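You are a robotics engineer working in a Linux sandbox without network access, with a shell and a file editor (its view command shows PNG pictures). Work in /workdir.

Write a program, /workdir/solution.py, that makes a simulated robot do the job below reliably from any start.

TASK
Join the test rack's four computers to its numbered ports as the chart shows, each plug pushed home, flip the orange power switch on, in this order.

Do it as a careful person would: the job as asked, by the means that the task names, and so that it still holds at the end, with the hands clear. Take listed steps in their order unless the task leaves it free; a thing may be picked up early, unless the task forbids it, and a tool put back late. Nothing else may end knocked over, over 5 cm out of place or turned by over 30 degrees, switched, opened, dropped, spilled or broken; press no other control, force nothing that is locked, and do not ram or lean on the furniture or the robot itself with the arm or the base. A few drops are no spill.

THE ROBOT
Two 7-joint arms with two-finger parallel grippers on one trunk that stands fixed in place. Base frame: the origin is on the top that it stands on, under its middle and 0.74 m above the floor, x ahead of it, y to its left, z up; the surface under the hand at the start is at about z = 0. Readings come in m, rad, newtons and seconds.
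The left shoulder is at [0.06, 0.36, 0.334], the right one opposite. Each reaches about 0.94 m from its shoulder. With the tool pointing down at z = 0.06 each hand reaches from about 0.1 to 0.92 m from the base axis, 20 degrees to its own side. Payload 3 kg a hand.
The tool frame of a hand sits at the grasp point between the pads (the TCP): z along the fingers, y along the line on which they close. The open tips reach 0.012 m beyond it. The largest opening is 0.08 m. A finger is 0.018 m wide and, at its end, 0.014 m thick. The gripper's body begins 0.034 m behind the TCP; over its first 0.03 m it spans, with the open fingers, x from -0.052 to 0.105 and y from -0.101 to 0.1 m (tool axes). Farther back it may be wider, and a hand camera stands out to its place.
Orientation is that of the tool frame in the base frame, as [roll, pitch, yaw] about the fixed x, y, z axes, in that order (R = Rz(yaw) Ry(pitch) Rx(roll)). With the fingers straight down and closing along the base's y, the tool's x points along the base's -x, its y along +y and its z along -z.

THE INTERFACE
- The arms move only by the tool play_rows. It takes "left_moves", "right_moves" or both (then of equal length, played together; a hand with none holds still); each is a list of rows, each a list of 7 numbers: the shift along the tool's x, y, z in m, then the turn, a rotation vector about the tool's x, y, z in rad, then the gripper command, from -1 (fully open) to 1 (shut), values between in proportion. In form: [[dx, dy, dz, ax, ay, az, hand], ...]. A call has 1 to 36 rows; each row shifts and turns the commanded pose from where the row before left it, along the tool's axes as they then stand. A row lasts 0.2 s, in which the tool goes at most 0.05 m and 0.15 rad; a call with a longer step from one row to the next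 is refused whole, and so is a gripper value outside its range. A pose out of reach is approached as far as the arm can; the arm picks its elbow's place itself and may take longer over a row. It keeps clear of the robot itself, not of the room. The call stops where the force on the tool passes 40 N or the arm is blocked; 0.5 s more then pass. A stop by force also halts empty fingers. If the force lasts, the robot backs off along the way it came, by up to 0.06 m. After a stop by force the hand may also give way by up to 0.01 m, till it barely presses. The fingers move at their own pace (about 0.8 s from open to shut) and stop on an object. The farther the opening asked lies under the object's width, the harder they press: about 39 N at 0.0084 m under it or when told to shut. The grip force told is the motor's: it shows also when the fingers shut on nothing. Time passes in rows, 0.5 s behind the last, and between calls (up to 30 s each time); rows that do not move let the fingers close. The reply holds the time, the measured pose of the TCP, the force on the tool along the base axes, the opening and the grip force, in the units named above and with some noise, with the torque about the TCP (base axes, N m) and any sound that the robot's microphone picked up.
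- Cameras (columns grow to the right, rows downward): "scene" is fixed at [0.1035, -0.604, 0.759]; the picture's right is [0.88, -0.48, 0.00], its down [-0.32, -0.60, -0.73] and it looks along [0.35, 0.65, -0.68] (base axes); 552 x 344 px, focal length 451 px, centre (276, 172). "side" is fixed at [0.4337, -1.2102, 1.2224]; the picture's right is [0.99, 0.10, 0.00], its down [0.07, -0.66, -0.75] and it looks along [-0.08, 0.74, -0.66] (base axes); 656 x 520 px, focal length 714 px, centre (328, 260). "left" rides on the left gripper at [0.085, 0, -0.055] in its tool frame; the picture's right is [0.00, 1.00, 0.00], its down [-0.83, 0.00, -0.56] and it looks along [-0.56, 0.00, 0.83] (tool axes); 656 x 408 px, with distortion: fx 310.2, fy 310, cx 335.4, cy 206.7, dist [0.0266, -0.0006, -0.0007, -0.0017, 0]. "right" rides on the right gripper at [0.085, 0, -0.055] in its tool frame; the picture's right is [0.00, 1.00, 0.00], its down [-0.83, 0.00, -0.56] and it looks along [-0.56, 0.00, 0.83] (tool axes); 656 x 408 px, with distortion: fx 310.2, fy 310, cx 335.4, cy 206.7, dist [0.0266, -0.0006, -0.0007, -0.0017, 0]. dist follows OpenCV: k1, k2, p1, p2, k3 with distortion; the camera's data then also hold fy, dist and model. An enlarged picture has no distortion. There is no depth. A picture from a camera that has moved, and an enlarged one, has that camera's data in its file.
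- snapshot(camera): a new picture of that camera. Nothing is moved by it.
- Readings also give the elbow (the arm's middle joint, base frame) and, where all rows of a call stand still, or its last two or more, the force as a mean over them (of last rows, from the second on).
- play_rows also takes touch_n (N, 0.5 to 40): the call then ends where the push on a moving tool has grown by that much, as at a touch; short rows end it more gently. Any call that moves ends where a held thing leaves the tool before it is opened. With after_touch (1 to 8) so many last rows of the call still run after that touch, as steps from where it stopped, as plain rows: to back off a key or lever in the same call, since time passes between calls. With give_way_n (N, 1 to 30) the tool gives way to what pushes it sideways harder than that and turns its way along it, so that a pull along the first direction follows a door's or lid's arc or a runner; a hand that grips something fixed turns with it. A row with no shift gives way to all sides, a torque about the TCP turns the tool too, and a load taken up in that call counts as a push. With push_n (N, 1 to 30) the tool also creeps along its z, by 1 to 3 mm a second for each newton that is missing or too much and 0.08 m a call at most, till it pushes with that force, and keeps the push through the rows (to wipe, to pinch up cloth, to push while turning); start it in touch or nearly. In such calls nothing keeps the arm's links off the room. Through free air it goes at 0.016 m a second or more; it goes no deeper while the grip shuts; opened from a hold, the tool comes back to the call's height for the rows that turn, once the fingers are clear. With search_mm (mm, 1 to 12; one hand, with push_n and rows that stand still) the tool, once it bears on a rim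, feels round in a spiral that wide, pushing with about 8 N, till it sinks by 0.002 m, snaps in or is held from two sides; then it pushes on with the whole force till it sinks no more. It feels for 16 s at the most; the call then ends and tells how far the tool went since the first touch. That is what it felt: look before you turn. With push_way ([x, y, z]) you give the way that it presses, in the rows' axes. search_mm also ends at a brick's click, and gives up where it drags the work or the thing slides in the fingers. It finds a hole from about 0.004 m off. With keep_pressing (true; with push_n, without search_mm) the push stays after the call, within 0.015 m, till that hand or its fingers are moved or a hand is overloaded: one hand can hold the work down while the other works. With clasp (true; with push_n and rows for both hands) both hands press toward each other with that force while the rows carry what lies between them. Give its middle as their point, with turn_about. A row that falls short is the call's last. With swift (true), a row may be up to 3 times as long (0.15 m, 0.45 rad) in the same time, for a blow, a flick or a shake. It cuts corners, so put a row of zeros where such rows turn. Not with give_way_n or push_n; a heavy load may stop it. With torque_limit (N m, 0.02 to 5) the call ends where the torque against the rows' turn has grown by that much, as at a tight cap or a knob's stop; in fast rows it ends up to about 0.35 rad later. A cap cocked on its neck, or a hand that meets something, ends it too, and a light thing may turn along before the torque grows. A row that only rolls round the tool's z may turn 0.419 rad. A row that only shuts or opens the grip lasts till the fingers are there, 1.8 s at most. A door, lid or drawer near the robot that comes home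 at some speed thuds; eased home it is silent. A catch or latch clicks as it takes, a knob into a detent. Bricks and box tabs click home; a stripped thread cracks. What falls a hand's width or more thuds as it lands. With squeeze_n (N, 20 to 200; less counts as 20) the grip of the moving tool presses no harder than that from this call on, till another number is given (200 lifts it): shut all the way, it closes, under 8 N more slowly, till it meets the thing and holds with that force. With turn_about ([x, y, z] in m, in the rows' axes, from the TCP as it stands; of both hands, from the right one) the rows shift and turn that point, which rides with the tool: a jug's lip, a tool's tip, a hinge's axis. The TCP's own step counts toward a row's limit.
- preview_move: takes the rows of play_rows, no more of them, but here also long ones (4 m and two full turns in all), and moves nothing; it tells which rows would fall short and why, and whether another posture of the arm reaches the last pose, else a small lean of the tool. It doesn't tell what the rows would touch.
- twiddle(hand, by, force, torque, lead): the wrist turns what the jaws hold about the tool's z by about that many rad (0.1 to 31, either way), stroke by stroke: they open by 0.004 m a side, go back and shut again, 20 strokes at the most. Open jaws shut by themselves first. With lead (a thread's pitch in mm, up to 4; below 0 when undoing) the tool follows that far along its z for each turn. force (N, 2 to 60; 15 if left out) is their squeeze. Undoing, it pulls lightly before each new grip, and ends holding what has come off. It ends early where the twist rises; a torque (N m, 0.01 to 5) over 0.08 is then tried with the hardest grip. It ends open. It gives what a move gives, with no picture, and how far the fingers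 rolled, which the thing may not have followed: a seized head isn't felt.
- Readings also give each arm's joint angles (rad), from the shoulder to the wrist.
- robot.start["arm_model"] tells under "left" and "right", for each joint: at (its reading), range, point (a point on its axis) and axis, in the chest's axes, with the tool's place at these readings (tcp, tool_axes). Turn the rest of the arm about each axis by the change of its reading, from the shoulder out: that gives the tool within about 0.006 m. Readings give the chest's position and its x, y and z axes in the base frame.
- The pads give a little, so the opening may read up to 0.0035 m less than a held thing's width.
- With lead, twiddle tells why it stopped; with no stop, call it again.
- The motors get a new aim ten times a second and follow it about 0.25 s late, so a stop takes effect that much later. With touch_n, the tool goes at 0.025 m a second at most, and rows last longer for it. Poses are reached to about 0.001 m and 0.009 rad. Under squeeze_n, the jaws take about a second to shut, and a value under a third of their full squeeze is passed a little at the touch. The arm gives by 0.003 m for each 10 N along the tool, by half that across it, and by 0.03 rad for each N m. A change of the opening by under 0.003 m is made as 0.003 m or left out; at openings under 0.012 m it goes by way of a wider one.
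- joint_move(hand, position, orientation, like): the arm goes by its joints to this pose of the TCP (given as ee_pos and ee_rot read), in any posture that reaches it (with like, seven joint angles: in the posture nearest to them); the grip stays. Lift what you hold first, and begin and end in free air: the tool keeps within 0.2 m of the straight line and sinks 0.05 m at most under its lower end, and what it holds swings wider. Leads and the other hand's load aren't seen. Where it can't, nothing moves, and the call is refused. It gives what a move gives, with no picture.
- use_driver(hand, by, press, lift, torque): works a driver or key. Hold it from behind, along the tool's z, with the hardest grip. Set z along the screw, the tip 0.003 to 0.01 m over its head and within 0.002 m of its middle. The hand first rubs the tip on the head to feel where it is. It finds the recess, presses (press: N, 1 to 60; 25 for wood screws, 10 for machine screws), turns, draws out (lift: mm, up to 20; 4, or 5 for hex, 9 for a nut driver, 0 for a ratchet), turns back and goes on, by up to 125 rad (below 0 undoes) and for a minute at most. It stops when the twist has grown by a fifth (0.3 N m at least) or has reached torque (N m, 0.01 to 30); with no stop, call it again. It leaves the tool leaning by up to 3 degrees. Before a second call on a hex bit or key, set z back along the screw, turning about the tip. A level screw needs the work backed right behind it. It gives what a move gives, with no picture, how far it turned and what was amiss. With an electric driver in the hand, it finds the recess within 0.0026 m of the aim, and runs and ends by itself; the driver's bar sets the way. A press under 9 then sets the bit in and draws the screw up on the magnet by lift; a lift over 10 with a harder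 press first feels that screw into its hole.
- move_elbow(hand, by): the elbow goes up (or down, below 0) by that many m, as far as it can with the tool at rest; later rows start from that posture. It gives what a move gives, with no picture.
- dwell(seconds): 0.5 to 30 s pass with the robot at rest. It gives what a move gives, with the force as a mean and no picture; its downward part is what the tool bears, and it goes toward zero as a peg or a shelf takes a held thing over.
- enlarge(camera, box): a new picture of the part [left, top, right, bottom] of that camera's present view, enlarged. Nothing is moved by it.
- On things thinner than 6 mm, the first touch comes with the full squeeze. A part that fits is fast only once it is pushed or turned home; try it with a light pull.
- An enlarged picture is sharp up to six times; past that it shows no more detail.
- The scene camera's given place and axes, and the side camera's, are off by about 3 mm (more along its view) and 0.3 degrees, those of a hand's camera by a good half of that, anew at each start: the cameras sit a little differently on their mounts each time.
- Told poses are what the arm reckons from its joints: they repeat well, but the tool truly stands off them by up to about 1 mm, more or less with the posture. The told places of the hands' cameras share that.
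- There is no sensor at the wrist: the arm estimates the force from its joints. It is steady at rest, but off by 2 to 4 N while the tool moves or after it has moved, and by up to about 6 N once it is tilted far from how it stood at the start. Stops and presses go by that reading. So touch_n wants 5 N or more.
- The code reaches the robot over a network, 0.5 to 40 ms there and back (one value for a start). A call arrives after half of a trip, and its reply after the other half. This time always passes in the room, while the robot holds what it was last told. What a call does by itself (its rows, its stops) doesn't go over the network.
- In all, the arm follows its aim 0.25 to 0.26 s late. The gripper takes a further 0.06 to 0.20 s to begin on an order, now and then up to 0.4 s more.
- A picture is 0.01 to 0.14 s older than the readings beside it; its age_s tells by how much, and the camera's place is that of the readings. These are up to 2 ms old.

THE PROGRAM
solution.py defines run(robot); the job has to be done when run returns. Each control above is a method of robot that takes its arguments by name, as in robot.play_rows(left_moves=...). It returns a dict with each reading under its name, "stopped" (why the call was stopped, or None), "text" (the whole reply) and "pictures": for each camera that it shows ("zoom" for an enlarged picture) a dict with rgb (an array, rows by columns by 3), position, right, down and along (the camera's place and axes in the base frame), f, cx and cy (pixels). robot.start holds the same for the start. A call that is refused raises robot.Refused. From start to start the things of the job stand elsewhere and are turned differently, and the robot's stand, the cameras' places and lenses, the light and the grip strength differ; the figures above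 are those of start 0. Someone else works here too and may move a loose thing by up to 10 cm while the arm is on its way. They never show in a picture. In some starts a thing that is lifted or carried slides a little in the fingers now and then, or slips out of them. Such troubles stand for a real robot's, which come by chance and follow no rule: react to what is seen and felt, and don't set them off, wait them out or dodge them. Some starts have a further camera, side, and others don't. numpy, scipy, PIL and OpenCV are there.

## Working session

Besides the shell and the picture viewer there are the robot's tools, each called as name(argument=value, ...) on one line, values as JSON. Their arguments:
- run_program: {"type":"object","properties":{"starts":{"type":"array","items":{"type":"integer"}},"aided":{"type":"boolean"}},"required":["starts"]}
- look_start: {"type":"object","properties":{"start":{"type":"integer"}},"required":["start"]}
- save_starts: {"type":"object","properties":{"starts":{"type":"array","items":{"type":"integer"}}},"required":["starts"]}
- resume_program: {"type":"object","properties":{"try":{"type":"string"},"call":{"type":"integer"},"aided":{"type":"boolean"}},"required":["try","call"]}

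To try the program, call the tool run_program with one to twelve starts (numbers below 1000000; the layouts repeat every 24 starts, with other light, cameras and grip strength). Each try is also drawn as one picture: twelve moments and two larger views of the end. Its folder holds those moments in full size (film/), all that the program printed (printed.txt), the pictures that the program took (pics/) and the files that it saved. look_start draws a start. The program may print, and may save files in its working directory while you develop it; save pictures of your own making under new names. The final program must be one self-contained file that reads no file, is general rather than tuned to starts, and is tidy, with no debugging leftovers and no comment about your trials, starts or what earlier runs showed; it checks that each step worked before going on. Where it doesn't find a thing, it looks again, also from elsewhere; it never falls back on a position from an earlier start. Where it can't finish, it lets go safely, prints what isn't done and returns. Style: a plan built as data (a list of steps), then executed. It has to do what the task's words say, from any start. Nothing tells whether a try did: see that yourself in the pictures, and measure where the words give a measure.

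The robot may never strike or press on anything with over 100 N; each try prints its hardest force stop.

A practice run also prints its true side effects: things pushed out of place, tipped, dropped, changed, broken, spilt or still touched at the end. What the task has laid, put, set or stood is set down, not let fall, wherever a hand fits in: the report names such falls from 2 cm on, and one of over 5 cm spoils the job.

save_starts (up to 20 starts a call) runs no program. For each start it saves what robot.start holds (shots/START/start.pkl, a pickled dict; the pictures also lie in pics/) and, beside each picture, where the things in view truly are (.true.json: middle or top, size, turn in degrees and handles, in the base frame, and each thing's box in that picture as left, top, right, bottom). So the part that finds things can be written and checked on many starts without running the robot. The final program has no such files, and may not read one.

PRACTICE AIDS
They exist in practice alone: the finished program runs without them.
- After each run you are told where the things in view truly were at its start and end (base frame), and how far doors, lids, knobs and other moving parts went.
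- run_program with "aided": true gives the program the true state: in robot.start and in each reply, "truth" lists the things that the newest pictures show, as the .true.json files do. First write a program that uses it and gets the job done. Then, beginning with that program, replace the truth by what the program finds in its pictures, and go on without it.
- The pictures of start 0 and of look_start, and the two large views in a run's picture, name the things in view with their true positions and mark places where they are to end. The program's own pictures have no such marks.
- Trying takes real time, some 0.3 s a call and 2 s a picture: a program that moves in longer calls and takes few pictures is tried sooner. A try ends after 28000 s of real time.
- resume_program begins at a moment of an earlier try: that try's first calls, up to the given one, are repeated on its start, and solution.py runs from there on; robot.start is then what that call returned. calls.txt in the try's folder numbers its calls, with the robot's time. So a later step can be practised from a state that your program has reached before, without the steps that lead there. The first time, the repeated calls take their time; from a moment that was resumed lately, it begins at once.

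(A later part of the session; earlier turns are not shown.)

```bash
        poses.append(np.stack([ahead, left, np.cross(ahead, left)], 1))
    poses = np.array(poses)
    best = cv2.GaussianBlur(sight.likeness(colour, contacts - poses @ CONTACTS, poses), (0, 0), 1.5).argmax()
    if abs(contacts[2] - expected[2]) < 0.002 and abs(pitches[best]) < 0.07:
        contacts = view.on_plane(contacts - view.place, (contacts + 2 * expected) / 3, UP)
        best = len(pitches) // 2
    return contacts - poses[best] @ CONTACTS, poses[best]
'''
s=s.replace('''

def spot_contacts(''','''
    def standing_out(self, colour, rack, jack):
        """How far the plug in a jack is from being home; None if there is none."""
        shifts = np.arange(-0.004, 0.016, 0.0005)
        places = rack.point(SEATED_DEPTH - NOSE_TIP - shifts, JACK_SIDEWAYS[jack], JACK_HEIGHT)
        scores = cv2.GaussianBlur(self.likeness(colour, places, rack.axes[None]), (0, 0), 1)
        return shifts[scores.argmax()] if scores.max() > 0.6 else None


def spot_contacts(''',1)
open(P,'w').write(s)
R='src/f_room.py'
s=open(R).read()
s=s[:s.index('@dataclass\nclass Grasp')]+'''@dataclass
class Grasp:
    """How the hand takes a plug: its turn against the plug's heading, its lean, and the fingers' place."""
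    skew: float
    tilt: float
    roll: float
    ahead: float
    opening: float
    camera_ahead: bool

    @property
    def shows_contacts(self):
        return self.camera_ahead or self.tilt - 30 * self.ahead < 0.36

    def axes(self, heading, roll=0.0):
        return tool_axes(heading, self.tilt, roll) @ turn(np.pi * self.camera_ahead * UP)

    def pose(self, plug):
        axes = self.axes(plug.heading + self.skew, self.roll)
        tips = (finger_points(self.opening) @ axes.T)[:, 2].min()
        height = max(0.0165, 0.002 - tips)
        return plug.points(self.ahead) * [1, 1, 0] + height * UP - 0.008 * axes[:, 2] * [1, 1, 0], axes

    def penalty(self, plug, others, room):
        """Grows for a leaning or turned hand and for fingers near other plugs; infinite if it cannot be."""
        fingers = plug.finger_room(self.ahead, self.opening, self.skew)
        gap = min((other.distance(fingers).min() for other in others if other is not plug), default=1.0)
        clear = room.clearance(*self.pose(plug), self.opening)
        if gap < 0.001 or clear < 0.003:
            return np.inf
        return (16 * self.skew ** 2 + 4 * (self.tilt - 0.1) ** 2 + 4 * abs(self.roll) + 0.7 * self.camera_ahead
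                + 100 * abs(self.ahead + 0.003) + 100 * max(0, 0.025 - self.opening)
                + 300 * max(0, PLUG_GAP - gap) + 200 * max(0, 0.006 - clear))


GRASPS = [Grasp(skew, tilt, roll, ahead, opening + 0.02 * abs(skew), camera_ahead)
          for skew in (0, 0.2, -0.2, 0.4, -0.4) for tilt in (0.05, 0.25, 0.45) for roll in (0, 0.12, -0.12)
          for ahead in (-0.003, -0.007, 0.001) for opening in (0.025, 0.021) for camera_ahead in (False, True)]


def possible_grasps(plug, plugs, room):
    """(penalty, grasp) of all grasps for which there is room, the best first."""
    near = [other for other in plugs if np.linalg.norm(other.place - plug.place) < 0.07]
    rated = [(grasp.penalty(plug, near, room), grasp) for grasp in GRASPS]
    return sorted((item for item in rated if item[0] < np.inf), key=lambda item: item[0])


def good_place(plug, rack, keep_clear):
    depth, sideways, _ = rack.local(plug.place)
    return WORK_DEPTHS[0] < depth < WORK_DEPTHS[1] and abs(sideways) < 0.2 and not plug.touches(keep_clear)


def free_places(plug, plugs, rack, keep_clear, cover, other_end):
    """The plug at places to which it could be carried, the best first; cover tells where leads lie."""
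    rated = []
    for ahead, left in product(np.arange(-0.06, 0.15, 0.008), np.arange(-0.12, 0.125, 0.008)):
        moved = replace(plug, place=plug.points(ahead, left))
        if (good_place(moved, rack, keep_clear) and np.linalg.norm(moved.place - other_end) < LEAD_SPAN
                and not any(moved.crowds(other) for other in plugs
                            if other is not plug and np.linalg.norm(other.place - moved.place) < 0.07)):
            outline = moved.outline()
            crossed = np.mean(cover(outline) * (plug.distance(outline) > PLUG_GAP))
            rated.append((np.hypot(ahead, left) + max(0, -ahead) + crossed, moved))
    return [moved for _, moved in sorted(rated, key=lambda item: item[0])]


@dataclass
class Stroke:
    """The shut fingers are set down behind a plug, or on it where they do not fit, and drawn back."""
    cost: float
    first: tuple
    last: tuple
    on_top: bool
    swept: np.ndarray
    blockers: list


def edge_pose(point, height, heading, tilt):
    """Pose of the shut hand whose fingers' lowest edge lies over that point."""
    axes = tool_axes(heading, tilt)
    return np.r_[point[:2], height] - axes @ [FINGER_HALF_WIDTH, 0, FINGER_TIP], axes


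def possible_strokes(plug, plugs, room, keep_clear):
    """The strokes that bring a plug to a good place, the best first."""
    others, strokes = [other for other in plugs if other is not plug], []
    tips = np.reshape(np.meshgrid(np.linspace(0, 2 * FINGER_HALF_WIDTH, 4),
                                  np.linspace(-1, 1, 7) * FINGER_THICKNESS, 0), (3, -1)).T
    for heading in room.rack.heading + 0.2 * np.arange(-15, 16):
        frame, ahead = turn([0, 0, heading]), level(heading)
        length = next((length for length in np.arange(0.012, 0.15, 0.003)
                       if good_place(plug.shifted(-length * ahead), room.rack, keep_clear)), None)
        if length is None:
            continue
        swept = np.vstack([plug.outline() - way * ahead for way in np.linspace(0.004, length, 12)]
                          + [plug.finger_room() - length * ahead])
        blockers = [other for other in others if other.touches(swept)]
        for lane in (0, 0.009, -0.009):
            middle = plug.points(-0.002) + lane * frame[:, 1]
            outline = (plug.outline() - middle) @ frame
            behind = outline[abs(outline[:, 1]) < FINGER_THICKNESS + 0.002, 0].max()
            for lack, tilt in product((0, 0.0015, 0.003, 0.005, 0.008, 0.011, 0.014), (0.1, 0.3, 0.5)):
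                edge = middle + (behind + 0.004 + 0.005 * tilt - lack) * ahead
                first = edge_pose(edge, HOOK_HEIGHT, heading, tilt)
                if (room.clearance(*first, 0) > 0.002 and (lack < 0.004 or tilt > 0.2)
                        and all(other.distance(edge + tips @ frame.T).min() > 0.002 for other in others)):
                    last = edge_pose(middle + (min(behind, 0.009) - length) * ahead, 0.005, heading,
                                     max(0.1, tilt - 7 * length))
                    cost = (20 * length + 2 * np.cos(heading - plug.heading) ** 2 + 20 * abs(lane) + 300 * lack
                            + 2 * len(blockers) + (heading - room.rack.heading) ** 2)
                    strokes.append(Stroke(cost, first, last, lack > 0.002, swept, blockers))
                    break
    return sorted(strokes, key=lambda stroke: stroke.cost)
'''
open(R,'w').write(s)
E
cat > src/g_job.py <<'E'


def raised(place, height=CARRY_HEIGHT):
    return np.r_[place[:2], height]


class Job:
    """What is known of the bench, and the steps that work on it."""

    def __init__(self, robot):
        readings = dict(robot.start)
        self.arms = [Arm(robot, readings, side) for side in ("right", "left")]
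        self.arm, self.rack, self.sight = self.arms[0], None, None
        self.wiring, self.seated = {}, {}
        self.taken_from = None
        self.failures = 0

    @property
    def room(self):
        if self.rack is None:
            return Room(Rack(np.array([0.38, 0.0, 0.0]), 0.0), known=False)
        return Room(self.rack, self.seated)

    def use(self, arm):
        if arm is not self.arm:
            self.park()
            self.arm = arm

    def park(self, arm=None):
        arm = arm or self.arm
        arm.travel(np.array([0.45, 0.36 * arm.linkage.sign, 0.5]), tool_axes(0), self.room)

    def get_ready(self):
        """Draw both hands back from whatever stands ahead."""
        for arm in self.arms:
            arm.line(np.r_[0.44, arm.place[1:]], step=0.04)
        self.park(self.arms[1])

    # Looking

    def locate_rack(self):
        """Search for the rack, then measure it from both sides and from the middle."""
        arm, self.rack = self.arm, None
        for sideways in (0.05, 0.15, -0.05, 0.25):
            arm.travel(np.array([0.29, sideways, 0.17]), tool_axes(0, 0.25), self.room)
            view = arm.look()
            self.rack = find_rack(view)
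            if self.rack:
                break
        else:
            raise Trouble("the rack's jacks are not to be seen")
        shots = [((arm.place, arm.axes), self.rack.spot_jacks(view))]
        for depth, sideways, height in ((-0.1, 0.14, 0.125), (-0.1, -0.14, 0.125), (-0.14, 0, 0.2)):
            self.face_rack(depth, sideways, height)
            shots.append(((arm.place, arm.axes), self.rack.spot_jacks(arm.look())))
        self.rack = fit_rack(self.rack, arm.camera, shots)

    def face_rack(self, depth, sideways, height):
        self.arm.set_opening(0.08)
        self.arm.travel(self.rack.point(depth, sideways, height), tool_axes(self.rack.heading, 0.25), self.room)

    def read_wiring(self):
        """Read the rack's labels, then find them at the ends of the chart's lines."""
        arm, rack, labels = self.arm, self.rack, []
        self.face_rack(-0.125, 0, 0.17 + 0.01 * self.failures)
        for jacks in (COMPUTER_JACKS[:2], PORT_JACKS, COMPUTER_JACKS[2:]):
            view = arm.look_closer(rack.point(0, JACK_SIDEWAYS[list(jacks)].mean(), 0.058), 240)
            labels += [rack_label(view, rack, jack) for jack in jacks]
        sideways, height = ((-0.04, 0.45), (-0.12, 0.47), (0.04, 0.47), (-0.04, 0.5))[self.failures % 4]
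        arm.travel(rack.point(-0.055, sideways, height), tool_axes(rack.heading, 0.35), self.room)
        self.wiring = read_chart(arm.look(), rack, labels)

    def loose_plugs(self, colours):
        """Look down on the table, from several places if need be, till the loose plugs of those colours show."""
        wanted = sum(2 - list(self.seated.values()).count(colour) for colour in colours)
        best = (-1, None, [])
        for depth, sideways in ((-0.1, 0), (-0.13, -0.1), (-0.13, 0.1), (-0.06, 0)):
            self.arm.travel(self.rack.point(depth, sideways, 0.27), tool_axes(self.rack.heading, -0.42), self.room)
            self.arm.set_opening(0.08)
            sight = Sight(self.arm.look())
            plugs = sight.plugs(self.rack, self.seated)
            best = max(best, (sum(plug.colour in colours for plug in plugs), sight, plugs), key=lambda item: item[0])
            if best[0] >= wanted:
                break
        _, self.sight, plugs = best
        return sorted(plugs, key=lambda plug: -self.rack.local(plug.place)[0])

    # Moving loose plugs

    def make_room(self):
        """Draw away the plugs that lie so near the rack that the hand cannot take them."""
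        for _ in range(16):
            plugs = self.loose_plugs(self.wiring)
            near = [plug for plug in plugs if min(grasp.penalty(plug, [], self.room) for grasp in GRASPS) > 0.45]
            if not near:
                return
            self.shift(near[0], plugs)

    def shift(self, plug, plugs, keep_clear=NOWHERE, waiting=()):
        """Bring a plug to a good place off those points, or first a plug that lies in its way."""
        if not self.carry(plug, plugs, keep_clear):
            strokes = [stroke for stroke in possible_strokes(plug, plugs, self.room, keep_clear)
                       if not any(other in waiting for other in stroke.blockers)]
            ways = [(*self.easiest(stroke.first, stroke.last, stroke.cost), stroke) for stroke in strokes[:6]]
            cost, arm, postures, stroke = min(ways, key=lambda way: way[0], default=[np.inf] * 4)
            if cost == np.inf:
                raise Trouble(f"the fingers cannot get at a {plug.colour} plug")
            if stroke.blockers:
                self.shift(stroke.blockers[0], plugs, np.vstack([keep_clear, stroke.swept]), (*waiting, plug))
            else:
                self.use(arm)
                self.draw_back(stroke, postures[0])

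    def easiest(self, first, last, penalty):
        """(cost, arm, postures) of the easiest way from one pose to another."""
        ways = []
        for arm in self.arms:
            cost, postures = arm.linkage.chain(first, last)
            ways.append((cost + penalty + 2 * (arm.side == "left") + 0.5 * (arm is not self.arm), arm, postures))
        return min(ways, key=lambda way: way[0])

    def draw_back(self, stroke, posture):
        arm, (first, axes), (last, last_axes) = self.arm, stroke.first, stroke.last
        back = (last - first) * [1, 1, 0] / np.linalg.norm((last - first)[:2])
        arm.set_opening(0)
        arm.travel(raised(first + 0.02 * back), axes, self.room, like=posture)
        arm.line(first + 0.014 * UP, step=0.012)
        if arm.line(first, step=0.002, touch_n=6)["stopped"] and arm.place[2] > first[2] + 0.002:
            if not stroke.on_top:
                raise Trouble("something is in the fingers' way")
            arm.line(arm.aim - 0.002 * UP)
            last, last_axes = arm.aim + 0.024 * back, axes
        arm.line(last, last_axes, step=0.005, touch_n=15)
        arm.line(arm.aim - 0.004 * back + 0.004 * UP)
        arm.line(raised(arm.aim))

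    def carry(self, plug, plugs, keep_clear):
        """Carry a plug to a free place, if the hand can take it; tells whether it did."""
        if min((penalty for penalty, _ in possible_grasps(plug, plugs, self.room)), default=np.inf) > 1:
            return False
        ends = [other.place for other in plugs if other.colour == plug.colour and other is not plug]
        ends += [self.rack.jack(jack) for jack in self.wiring[plug.colour]]
        loops = self.loop_areas([colour for colour in self.wiring if colour != plug.colour])
        for avoided in (np.vstack([keep_clear, loops]), keep_clear):
            for moved in free_places(plug, plugs, self.rack, avoided, self.sight.cover, ends[0])[:12:4]:
                shift = moved.place - plug.place
                way = self.best_way(plug, plugs, lambda grasp: grasp.pose(plug.shifted(shift)))
                if way[0] < np.inf:
                    self.take(plug, plugs, *way[1:])
                    self.taken_from = self.taken_from[0] + shift, self.taken_from[1]
                    self.let_go()
                    return True
        return False

    def loop_areas(self, colours):
        return np.vstack([self.rack.loop_area(self.wiring[colour]) for colour in colours])

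    def best_way(self, plug, plugs, goal):
        """(cost, arm, postures, grasp) of the easiest way to take a plug to the pose that goal gives for a grasp."""
        best, tried = (np.inf, None, None, None), set()
        for penalty, grasp in possible_grasps(plug, plugs, self.room):
            kind, last = (grasp.skew, grasp.tilt, grasp.roll, grasp.camera_ahead), goal(grasp)
            if penalty + 0.8 < best[0] and kind not in tried and last is not None:
                tried.add(kind)
                best = min(best, (*self.easiest(grasp.pose(plug), last, penalty), grasp), key=lambda way: way[0])
        return best

    def take(self, plug, plugs, arm, postures, grasp):
        """Look at a plug from close above, grip it by its sides and lift it."""
        self.use(arm)
        place, axes = grasp.pose(plug)
        arm.set_opening(grasp.opening)
        arm.travel(raised(place), axes, self.room, like=postures[0])
        seen = Sight(arm.look()).fit(plug, 0.012, np.pi)
        place, axes = grasp.pose(seen)
        if (seen.score < 0.65 or abs(wrapped(seen.heading - plug.heading)) > 0.3
                or self.room.clearance(place, axes, grasp.opening) < 0):
            raise Trouble(f"the {plug.colour} plug is not where it was seen")
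        arm.line(place + 0.03 * UP, axes, step=0.012)
        arm.line(place + 0.014 * UP, step=0.008)
        if arm.line(place, step=0.003, touch_n=7)["stopped"] and arm.place[2] > place[2] + 0.003:
            raise Trouble(f"something is in the fingers' way at the {plug.colour} plug")
        self.taken_from = arm.place, axes
        arm.set_opening(0)
        arm.line(raised(place), step=0.012)
        if not 0.012 < arm.opening < 0.0148:
            raise Trouble(f"the {plug.colour} plug is not held by its sides")

    def let_go(self):
        """Set a held plug down on its place, and lift the hand."""
        arm = self.arm
        if self.taken_from is not None and arm.opening > 0.002:
            place, axes = self.taken_from
            arm.line(raised(arm.aim), step=0.01)
            arm.travel(raised(place), axes, self.room, slack=0.015)
            arm.line(place + 0.022 * UP, step=0.012)
            arm.line(place, step=0.003, touch_n=6)
            arm.set_opening(arm.opening + 0.008)
        self.taken_from = None
        if arm.place[2] < CARRY_HEIGHT - 0.003:
            arm.line(raised(arm.aim), step=0.01)

    # Plugging in

    def hand_at(self, jack, grasp, depth, height):
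        return self.rack.point(depth, JACK_SIDEWAYS[jack], height), grasp.axes(self.rack.heading)

    def choose_plug(self, colour, jack):
        """The plug for a jack, all loose plugs and the way to bring it there; moves what hinders that."""
        def goal(grasp):
            return self.hand_at(jack, grasp, -0.015, 0.058) if grasp.shows_contacts else None

        closing = colour in self.seated.values()
        stuck = self.failures >= 2 and self.failures % 2 == 0
        for count in range(8):
            plugs = self.loose_plugs([colour])
            own = [plug for plug in plugs if plug.colour == colour]
            if not own:
                raise Trouble(f"no loose {colour} plug is to be seen")
            loop = self.loop_areas([colour])
            under = [plug for plug in plugs if plug not in own and plug.touches(loop)]
            if closing and count < 4 and any(self.carry(plug, plugs, loop) for plug in under):
                continue
            ways = [(self.best_way(plug, plugs, goal), 3 * number, plug) for number, plug in enumerate(own)]
            way, _, plug = min(ways, key=lambda item: item[0][0] + item[1])
            if way[0] < np.inf and not stuck:
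                return plug, plugs, way[1:]
            self.shift(plug, plugs, plug.outline())
            stuck = False
        raise Trouble(f"the hand cannot take a {colour} plug")

    def plug_in(self, colour, jack):
        plug, plugs, (arm, postures, grasp) = self.choose_plug(colour, jack)
        self.take(plug, plugs, arm, postures, grasp)
        above_plug = self.taken_from[0][2] - PLUG_HEIGHT / 2
        arm.travel(*self.hand_at(jack, grasp, -STAND_OFF, CARRY_HEIGHT), self.room, slack=0.015, like=postures[1])
        arm.line(*self.hand_at(jack, grasp, -STAND_OFF, JACK_HEIGHT + above_plug))
        arm.rest()
        middle = arm.place + (0.008 * np.sin(grasp.tilt) - grasp.ahead) * self.rack.inward - above_plug * UP
        held = held_plug(arm.look_closer(middle, 300), colour, middle, self.rack.axes)
        if held is None or arm.opening < 0.011:
            raise Trouble(f"the {colour} plug has slipped")
        self.insert(colour, jack, *held)

    def insert(self, colour, jack, middle, plug_axes):
        """Line the held plug up with the jack, bring it in and push it home."""
        arm, rack = self.arm, self.rack
        nose = arm.axes.T @ (middle + NOSE_TIP * plug_axes[:, 0] - arm.place)
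        error = turn_between(plug_axes, rack.axes)
        for share in np.linspace(1, 0, 11):
            axes = turn(share * error) @ arm.axes
            place = rack.jack(jack) - axes @ nose
            if ((1 - share) * np.linalg.norm(error) < 0.06
                    and Room(rack).clearance(place + SEATED_DEPTH * rack.inward, axes, PLUG_WIDTH) > 0):
                break
        else:
            raise Trouble(f"the {colour} plug sits badly in the fingers")
        arm.line(place - 0.02 * rack.inward, axes, step=0.01)
        arm.line(place - 0.005 * rack.inward, step=0.008)
        arm.latched = False
        arm.line(place + 0.004 * rack.inward, step=0.002, touch_n=7)
        self.push_home(colour, jack, nose)

    def push_home(self, colour, jack, nose):
        """Push, harder and rocking if need be, till the latch snaps; then let go, or else draw the plug out."""
        arm, rack = self.arm, self.rack
        inward = (arm.axes.T @ rack.inward).tolist()

        def depth():
            return rack.local(arm.place + arm.axes @ nose)[0]

        arm.rest(3, push_n=22, search_mm=4, push_way=inward)
        if not arm.latched:
            arm.rest(3, push_n=30, search_mm=5, push_way=inward)
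        for axis, step in ((rack.left, 0.02), (UP, 0.01)):
            if not arm.latched and depth() > 0.003:
                spin = step * arm.axes.T @ axis
                arm.play([[0, 0, 0, *(sign * spin).tolist(), arm.grip] for sign in [-1] * 4 + [1] * 8 + [-1] * 4],
                         push_n=24, push_way=inward, turn_about=nose.tolist())
                arm.rest(3, push_n=24, search_mm=1, push_way=inward)
        if arm.latched and depth() > SEATED_DEPTH / 2:
            self.seated[jack], self.taken_from = colour, None
            self.release()
            return
        for _ in range(3):
            if depth() > -0.01:
                arm.line(arm.aim - (depth() + 0.02) * rack.inward, step=0.002)
        if depth() > -0.01:
            self.taken_from = None
            self.release()
        raise Trouble(f"the {colour} plug did not go home")

    def release(self):
        """Open round a plug that sits in its jack, and leave it upward."""
        arm = self.arm
        arm.set_opening(0.018)
        arm.line(arm.aim + 0.022 * UP, step=0.008)
        arm.line(arm.aim - 0.025 * self.rack.inward + 0.005 * UP)

    def check_plugs(self):
        """See that every plug is home; push in again or plug in anew those that are not."""
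        arm, rack, amiss = self.arm, self.rack, []
        self.face_rack(-0.11, 0, 0.19)
        colours = {jack: colour for colour, jacks in self.wiring.items() for jack in jacks}
        for jacks in (COMPUTER_JACKS[:2], PORT_JACKS, COMPUTER_JACKS[2:]):
            sight = Sight(arm.look_closer(rack.point(-0.015, JACK_SIDEWAYS[list(jacks)].mean(), JACK_HEIGHT), 240))
            amiss += [(jack, out) for jack in jacks if jack in colours
                      and ((out := sight.standing_out(colours[jack], rack, jack)) is None or out > 0.003)]
        for jack, _ in amiss:
            self.seated.pop(jack, None)
        if amiss:
            raise Trouble("a plug is not home")

    # The switch

    def spot_switch(self):
        """Depth and sideways place of the orange knob on the rack's top."""
        rack, size, scale = self.rack, (500, 160), 5e-4
        self.arm.travel(rack.point(-0.04, 0, 0.24), tool_axes(rack.heading, -0.1), self.room)
        self.arm.set_opening(0.08)
        view, middle = self.arm.look(), rack.point(0.04, 0, SWITCH_TOP - 0.005)
        top = view.flatten(view.rgb.astype(np.float32), middle, -rack.left, -rack.inward, size, scale)
        hue, saturation, _ = cv2.split(cv2.cvtColor(cv2.GaussianBlur(top, (0, 0), 2), cv2.COLOR_RGB2HSV))
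        knob = np.argwhere((abs(hue - 26) < 14) & (saturation > 0.5))
        if len(knob) < 200:
            raise Trouble("the orange switch is not to be seen")
        row, column = (np.median(knob, 0) - np.array(size[::-1]) / 2) * scale
        return rack.local(middle - column * rack.left - row * rack.inward)[:2]

    def switch_on(self):
        """Slide the orange switch over with the shut fingers, and see that it has gone over."""
        arm, rack = self.arm, self.rack
        depth, sideways = self.spot_switch()
        if depth < SWITCH_MIDWAY:
            arm.set_opening(0)
            arm.travel(rack.point(depth - 0.026, sideways, 0.135), tool_axes(rack.heading), self.room)
            arm.line(rack.point(depth - 0.024, sideways, RACK_TOP + 0.0155), step=0.008, touch_n=8)
            arm.line(arm.aim + 0.029 * rack.inward, step=0.003, touch_n=12)
            arm.line(arm.aim - 0.006 * rack.inward + 0.04 * UP)
            if self.spot_switch()[0] < SWITCH_MIDWAY:
                raise Trouble("the switch has not gone over")


@dataclass
class Step:
    name: str
    action: callable
    arguments: tuple = ()


def preparation(job):
    return [Step("get ready", job.get_ready), Step("locate the rack", job.locate_rack),
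            Step("read the chart", job.read_wiring)]


def patching(job):
    """All computers' ends first: a lead with a loose end stays out to the side, off the other plugs."""
    leads = sorted(job.wiring, key=lambda colour: np.ptp(JACK_SIDEWAYS[list(job.wiring[colour])]))
    return [Step("make room", job.make_room),
            *[Step(f"plug the {colour} lead into its {end}", job.plug_in, (colour, job.wiring[colour][number]))
              for number, end in enumerate(("computer", "port")) for colour in leads],
            Step("check the plugs", job.check_plugs), Step("switch on", job.switch_on)]


def attempt(job, step):
    """Do one step, trying again after trouble; tells whether it was done."""
    for job.failures in range(ATTEMPTS):
        try:
            step.action(*step.arguments)
            return True
        except Trouble as trouble:
            print(f"{step.name}: {trouble}")
        try:
            job.let_go()
        except Trouble as trouble:
            print(f"letting go: {trouble}")
    return False


def execute(job, steps):
    """Do the steps in turn; returns those that are left undone."""
    for number, step in enumerate(steps):
        if not attempt(job, step):
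            return steps[number:]
    return []


def run(robot):
    job = Job(robot)
    undone = execute(job, preparation(job)) or execute(job, patching(job))
    undone += execute(job, [Step("move the hand clear", job.park)])
    if undone:
        print("Not done:", "; ".join(step.name for step in undone))
E
python - <<'E'
f='/workdir/src/e_plug.py'; s=open(f).read()
s=s.replace('''    def likeness(self, colour''','''    def cover(self, points):
        return self.view.sample(self.any_lead, points)

    def likeness(self, colour''',1)
open(f,'w').write(s)
f='/workdir/dev/log.py'; s=open(f).read()
a=s.index("for _n in 'get_ready"); b=s.index("_run=run")
s=s[:a]+'''for _n in 'get_ready locate_rack read_wiring make_room shift draw_back plug_in take insert let_go switch_on check_plugs'.split():
    if hasattr(Job,_n): _trace(Job,_n,True,False)
for _n in 'loose_plugs spot_switch carry'.split():
    if hasattr(Job,_n): _trace(Job,_n,False,True)
for _n in 'held_plug find_rack fit_rack read_chart'.split(): _trace(None,_n,False,True)
_trace(Sight,'standing_out',False,True)
'''+s[b:]
s=s.replace("    if isinstance(x,Arm): return x.side\n","    if isinstance(x,Arm): return x.side\n    if isinstance(x,Stroke): return 'S(%.1f %s->%s top%d)'%(x.cost,(x.first[0]*1e3).round(),(x.last[0]*1e3).round(),x.on_top)\n")
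s=s.replace("if args: log('>',name,*[_fmt(x)[:90] for x in a[1:]])","if args: log('>',name,*[_fmt(x)[:90] for x in a[1:] if not (isinstance(x,list) and x and isinstance(x[0],Plug))])")
s=s.replace("if isinstance(x,float): return '%.3f'%x","if isinstance(x,float): return '%.4f'%x")
s=s.replace("'seated':_JOB and dict(_JOB[0].seated)}","'seated':_JOB and dict(_JOB[0].seated),'change':self.camera.change}")
open(f,'w').write(s)
f='/workdir/dev/mkexp.py'; s=open(f).read()
s=s.replace("    for arm in job.arms: calibrate(arm,st['pictures'][arm.side],arm.opening)\n","")
open(f,'w').write(s)
E
cat dev/t_plan.py; python -c "exec(open('dev/load.py').read())"
```

```text
__name__='x'
exec(open('/workdir/dev/layouts.py').read())
class Fake:
    class Refused(Exception): pass
    def __init__(s,n): s.start=start(n)
W={'red': (0, 6), 'yellow': (1, 2), 'green': (9, 4), 'blue': (8, 7)}
for s in map(int,sys.argv[1:]):
    rack,P=layout(s); job=Job(Fake(s)); job.rack=rack
    for p in sorted(P,key=lambda p:(p.colour,-p.place[0])):
        t=time.time(); inner=p.place[0]==max(q.place[0] for q in P if q.colour==p.colour)
        c,arm,g,post=job.best_way(p,P,W[p.colour][0 if inner else 1])
        if arm is None: continue
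        K=arm.linkage; arm.readings[arm.side+'_width']=0.025
        ov=K.chain(*[(rack.point(-0.1,0,0.27),tool_axes(0,-0.42))]*2)[1][0]; pk=K.chain(*[(np.array([0.45,0.36*K.sign,0.43]),tool_axes(0))]*2)[1][0]
        n=[arm.stations(a,b,job.room,sl) for a,b,sl in ((pk,post[0],0.12),(ov,post[0],0.12),(post[0],post[1],0.015),(post[1],ov,0.12))]
        print(s,p.colour[0],p.place[:2],'%4.0f'%np.degrees(p.heading),'%.1f'%c,arm.side[0],g.skew,g.tilt,g.roll,"REV" if g.camera_ahead else "",post[0].round(1),post[1].round(1),[x and len(x) for x in n],'%.1fs'%(time.time()-t))
print(pk)
```

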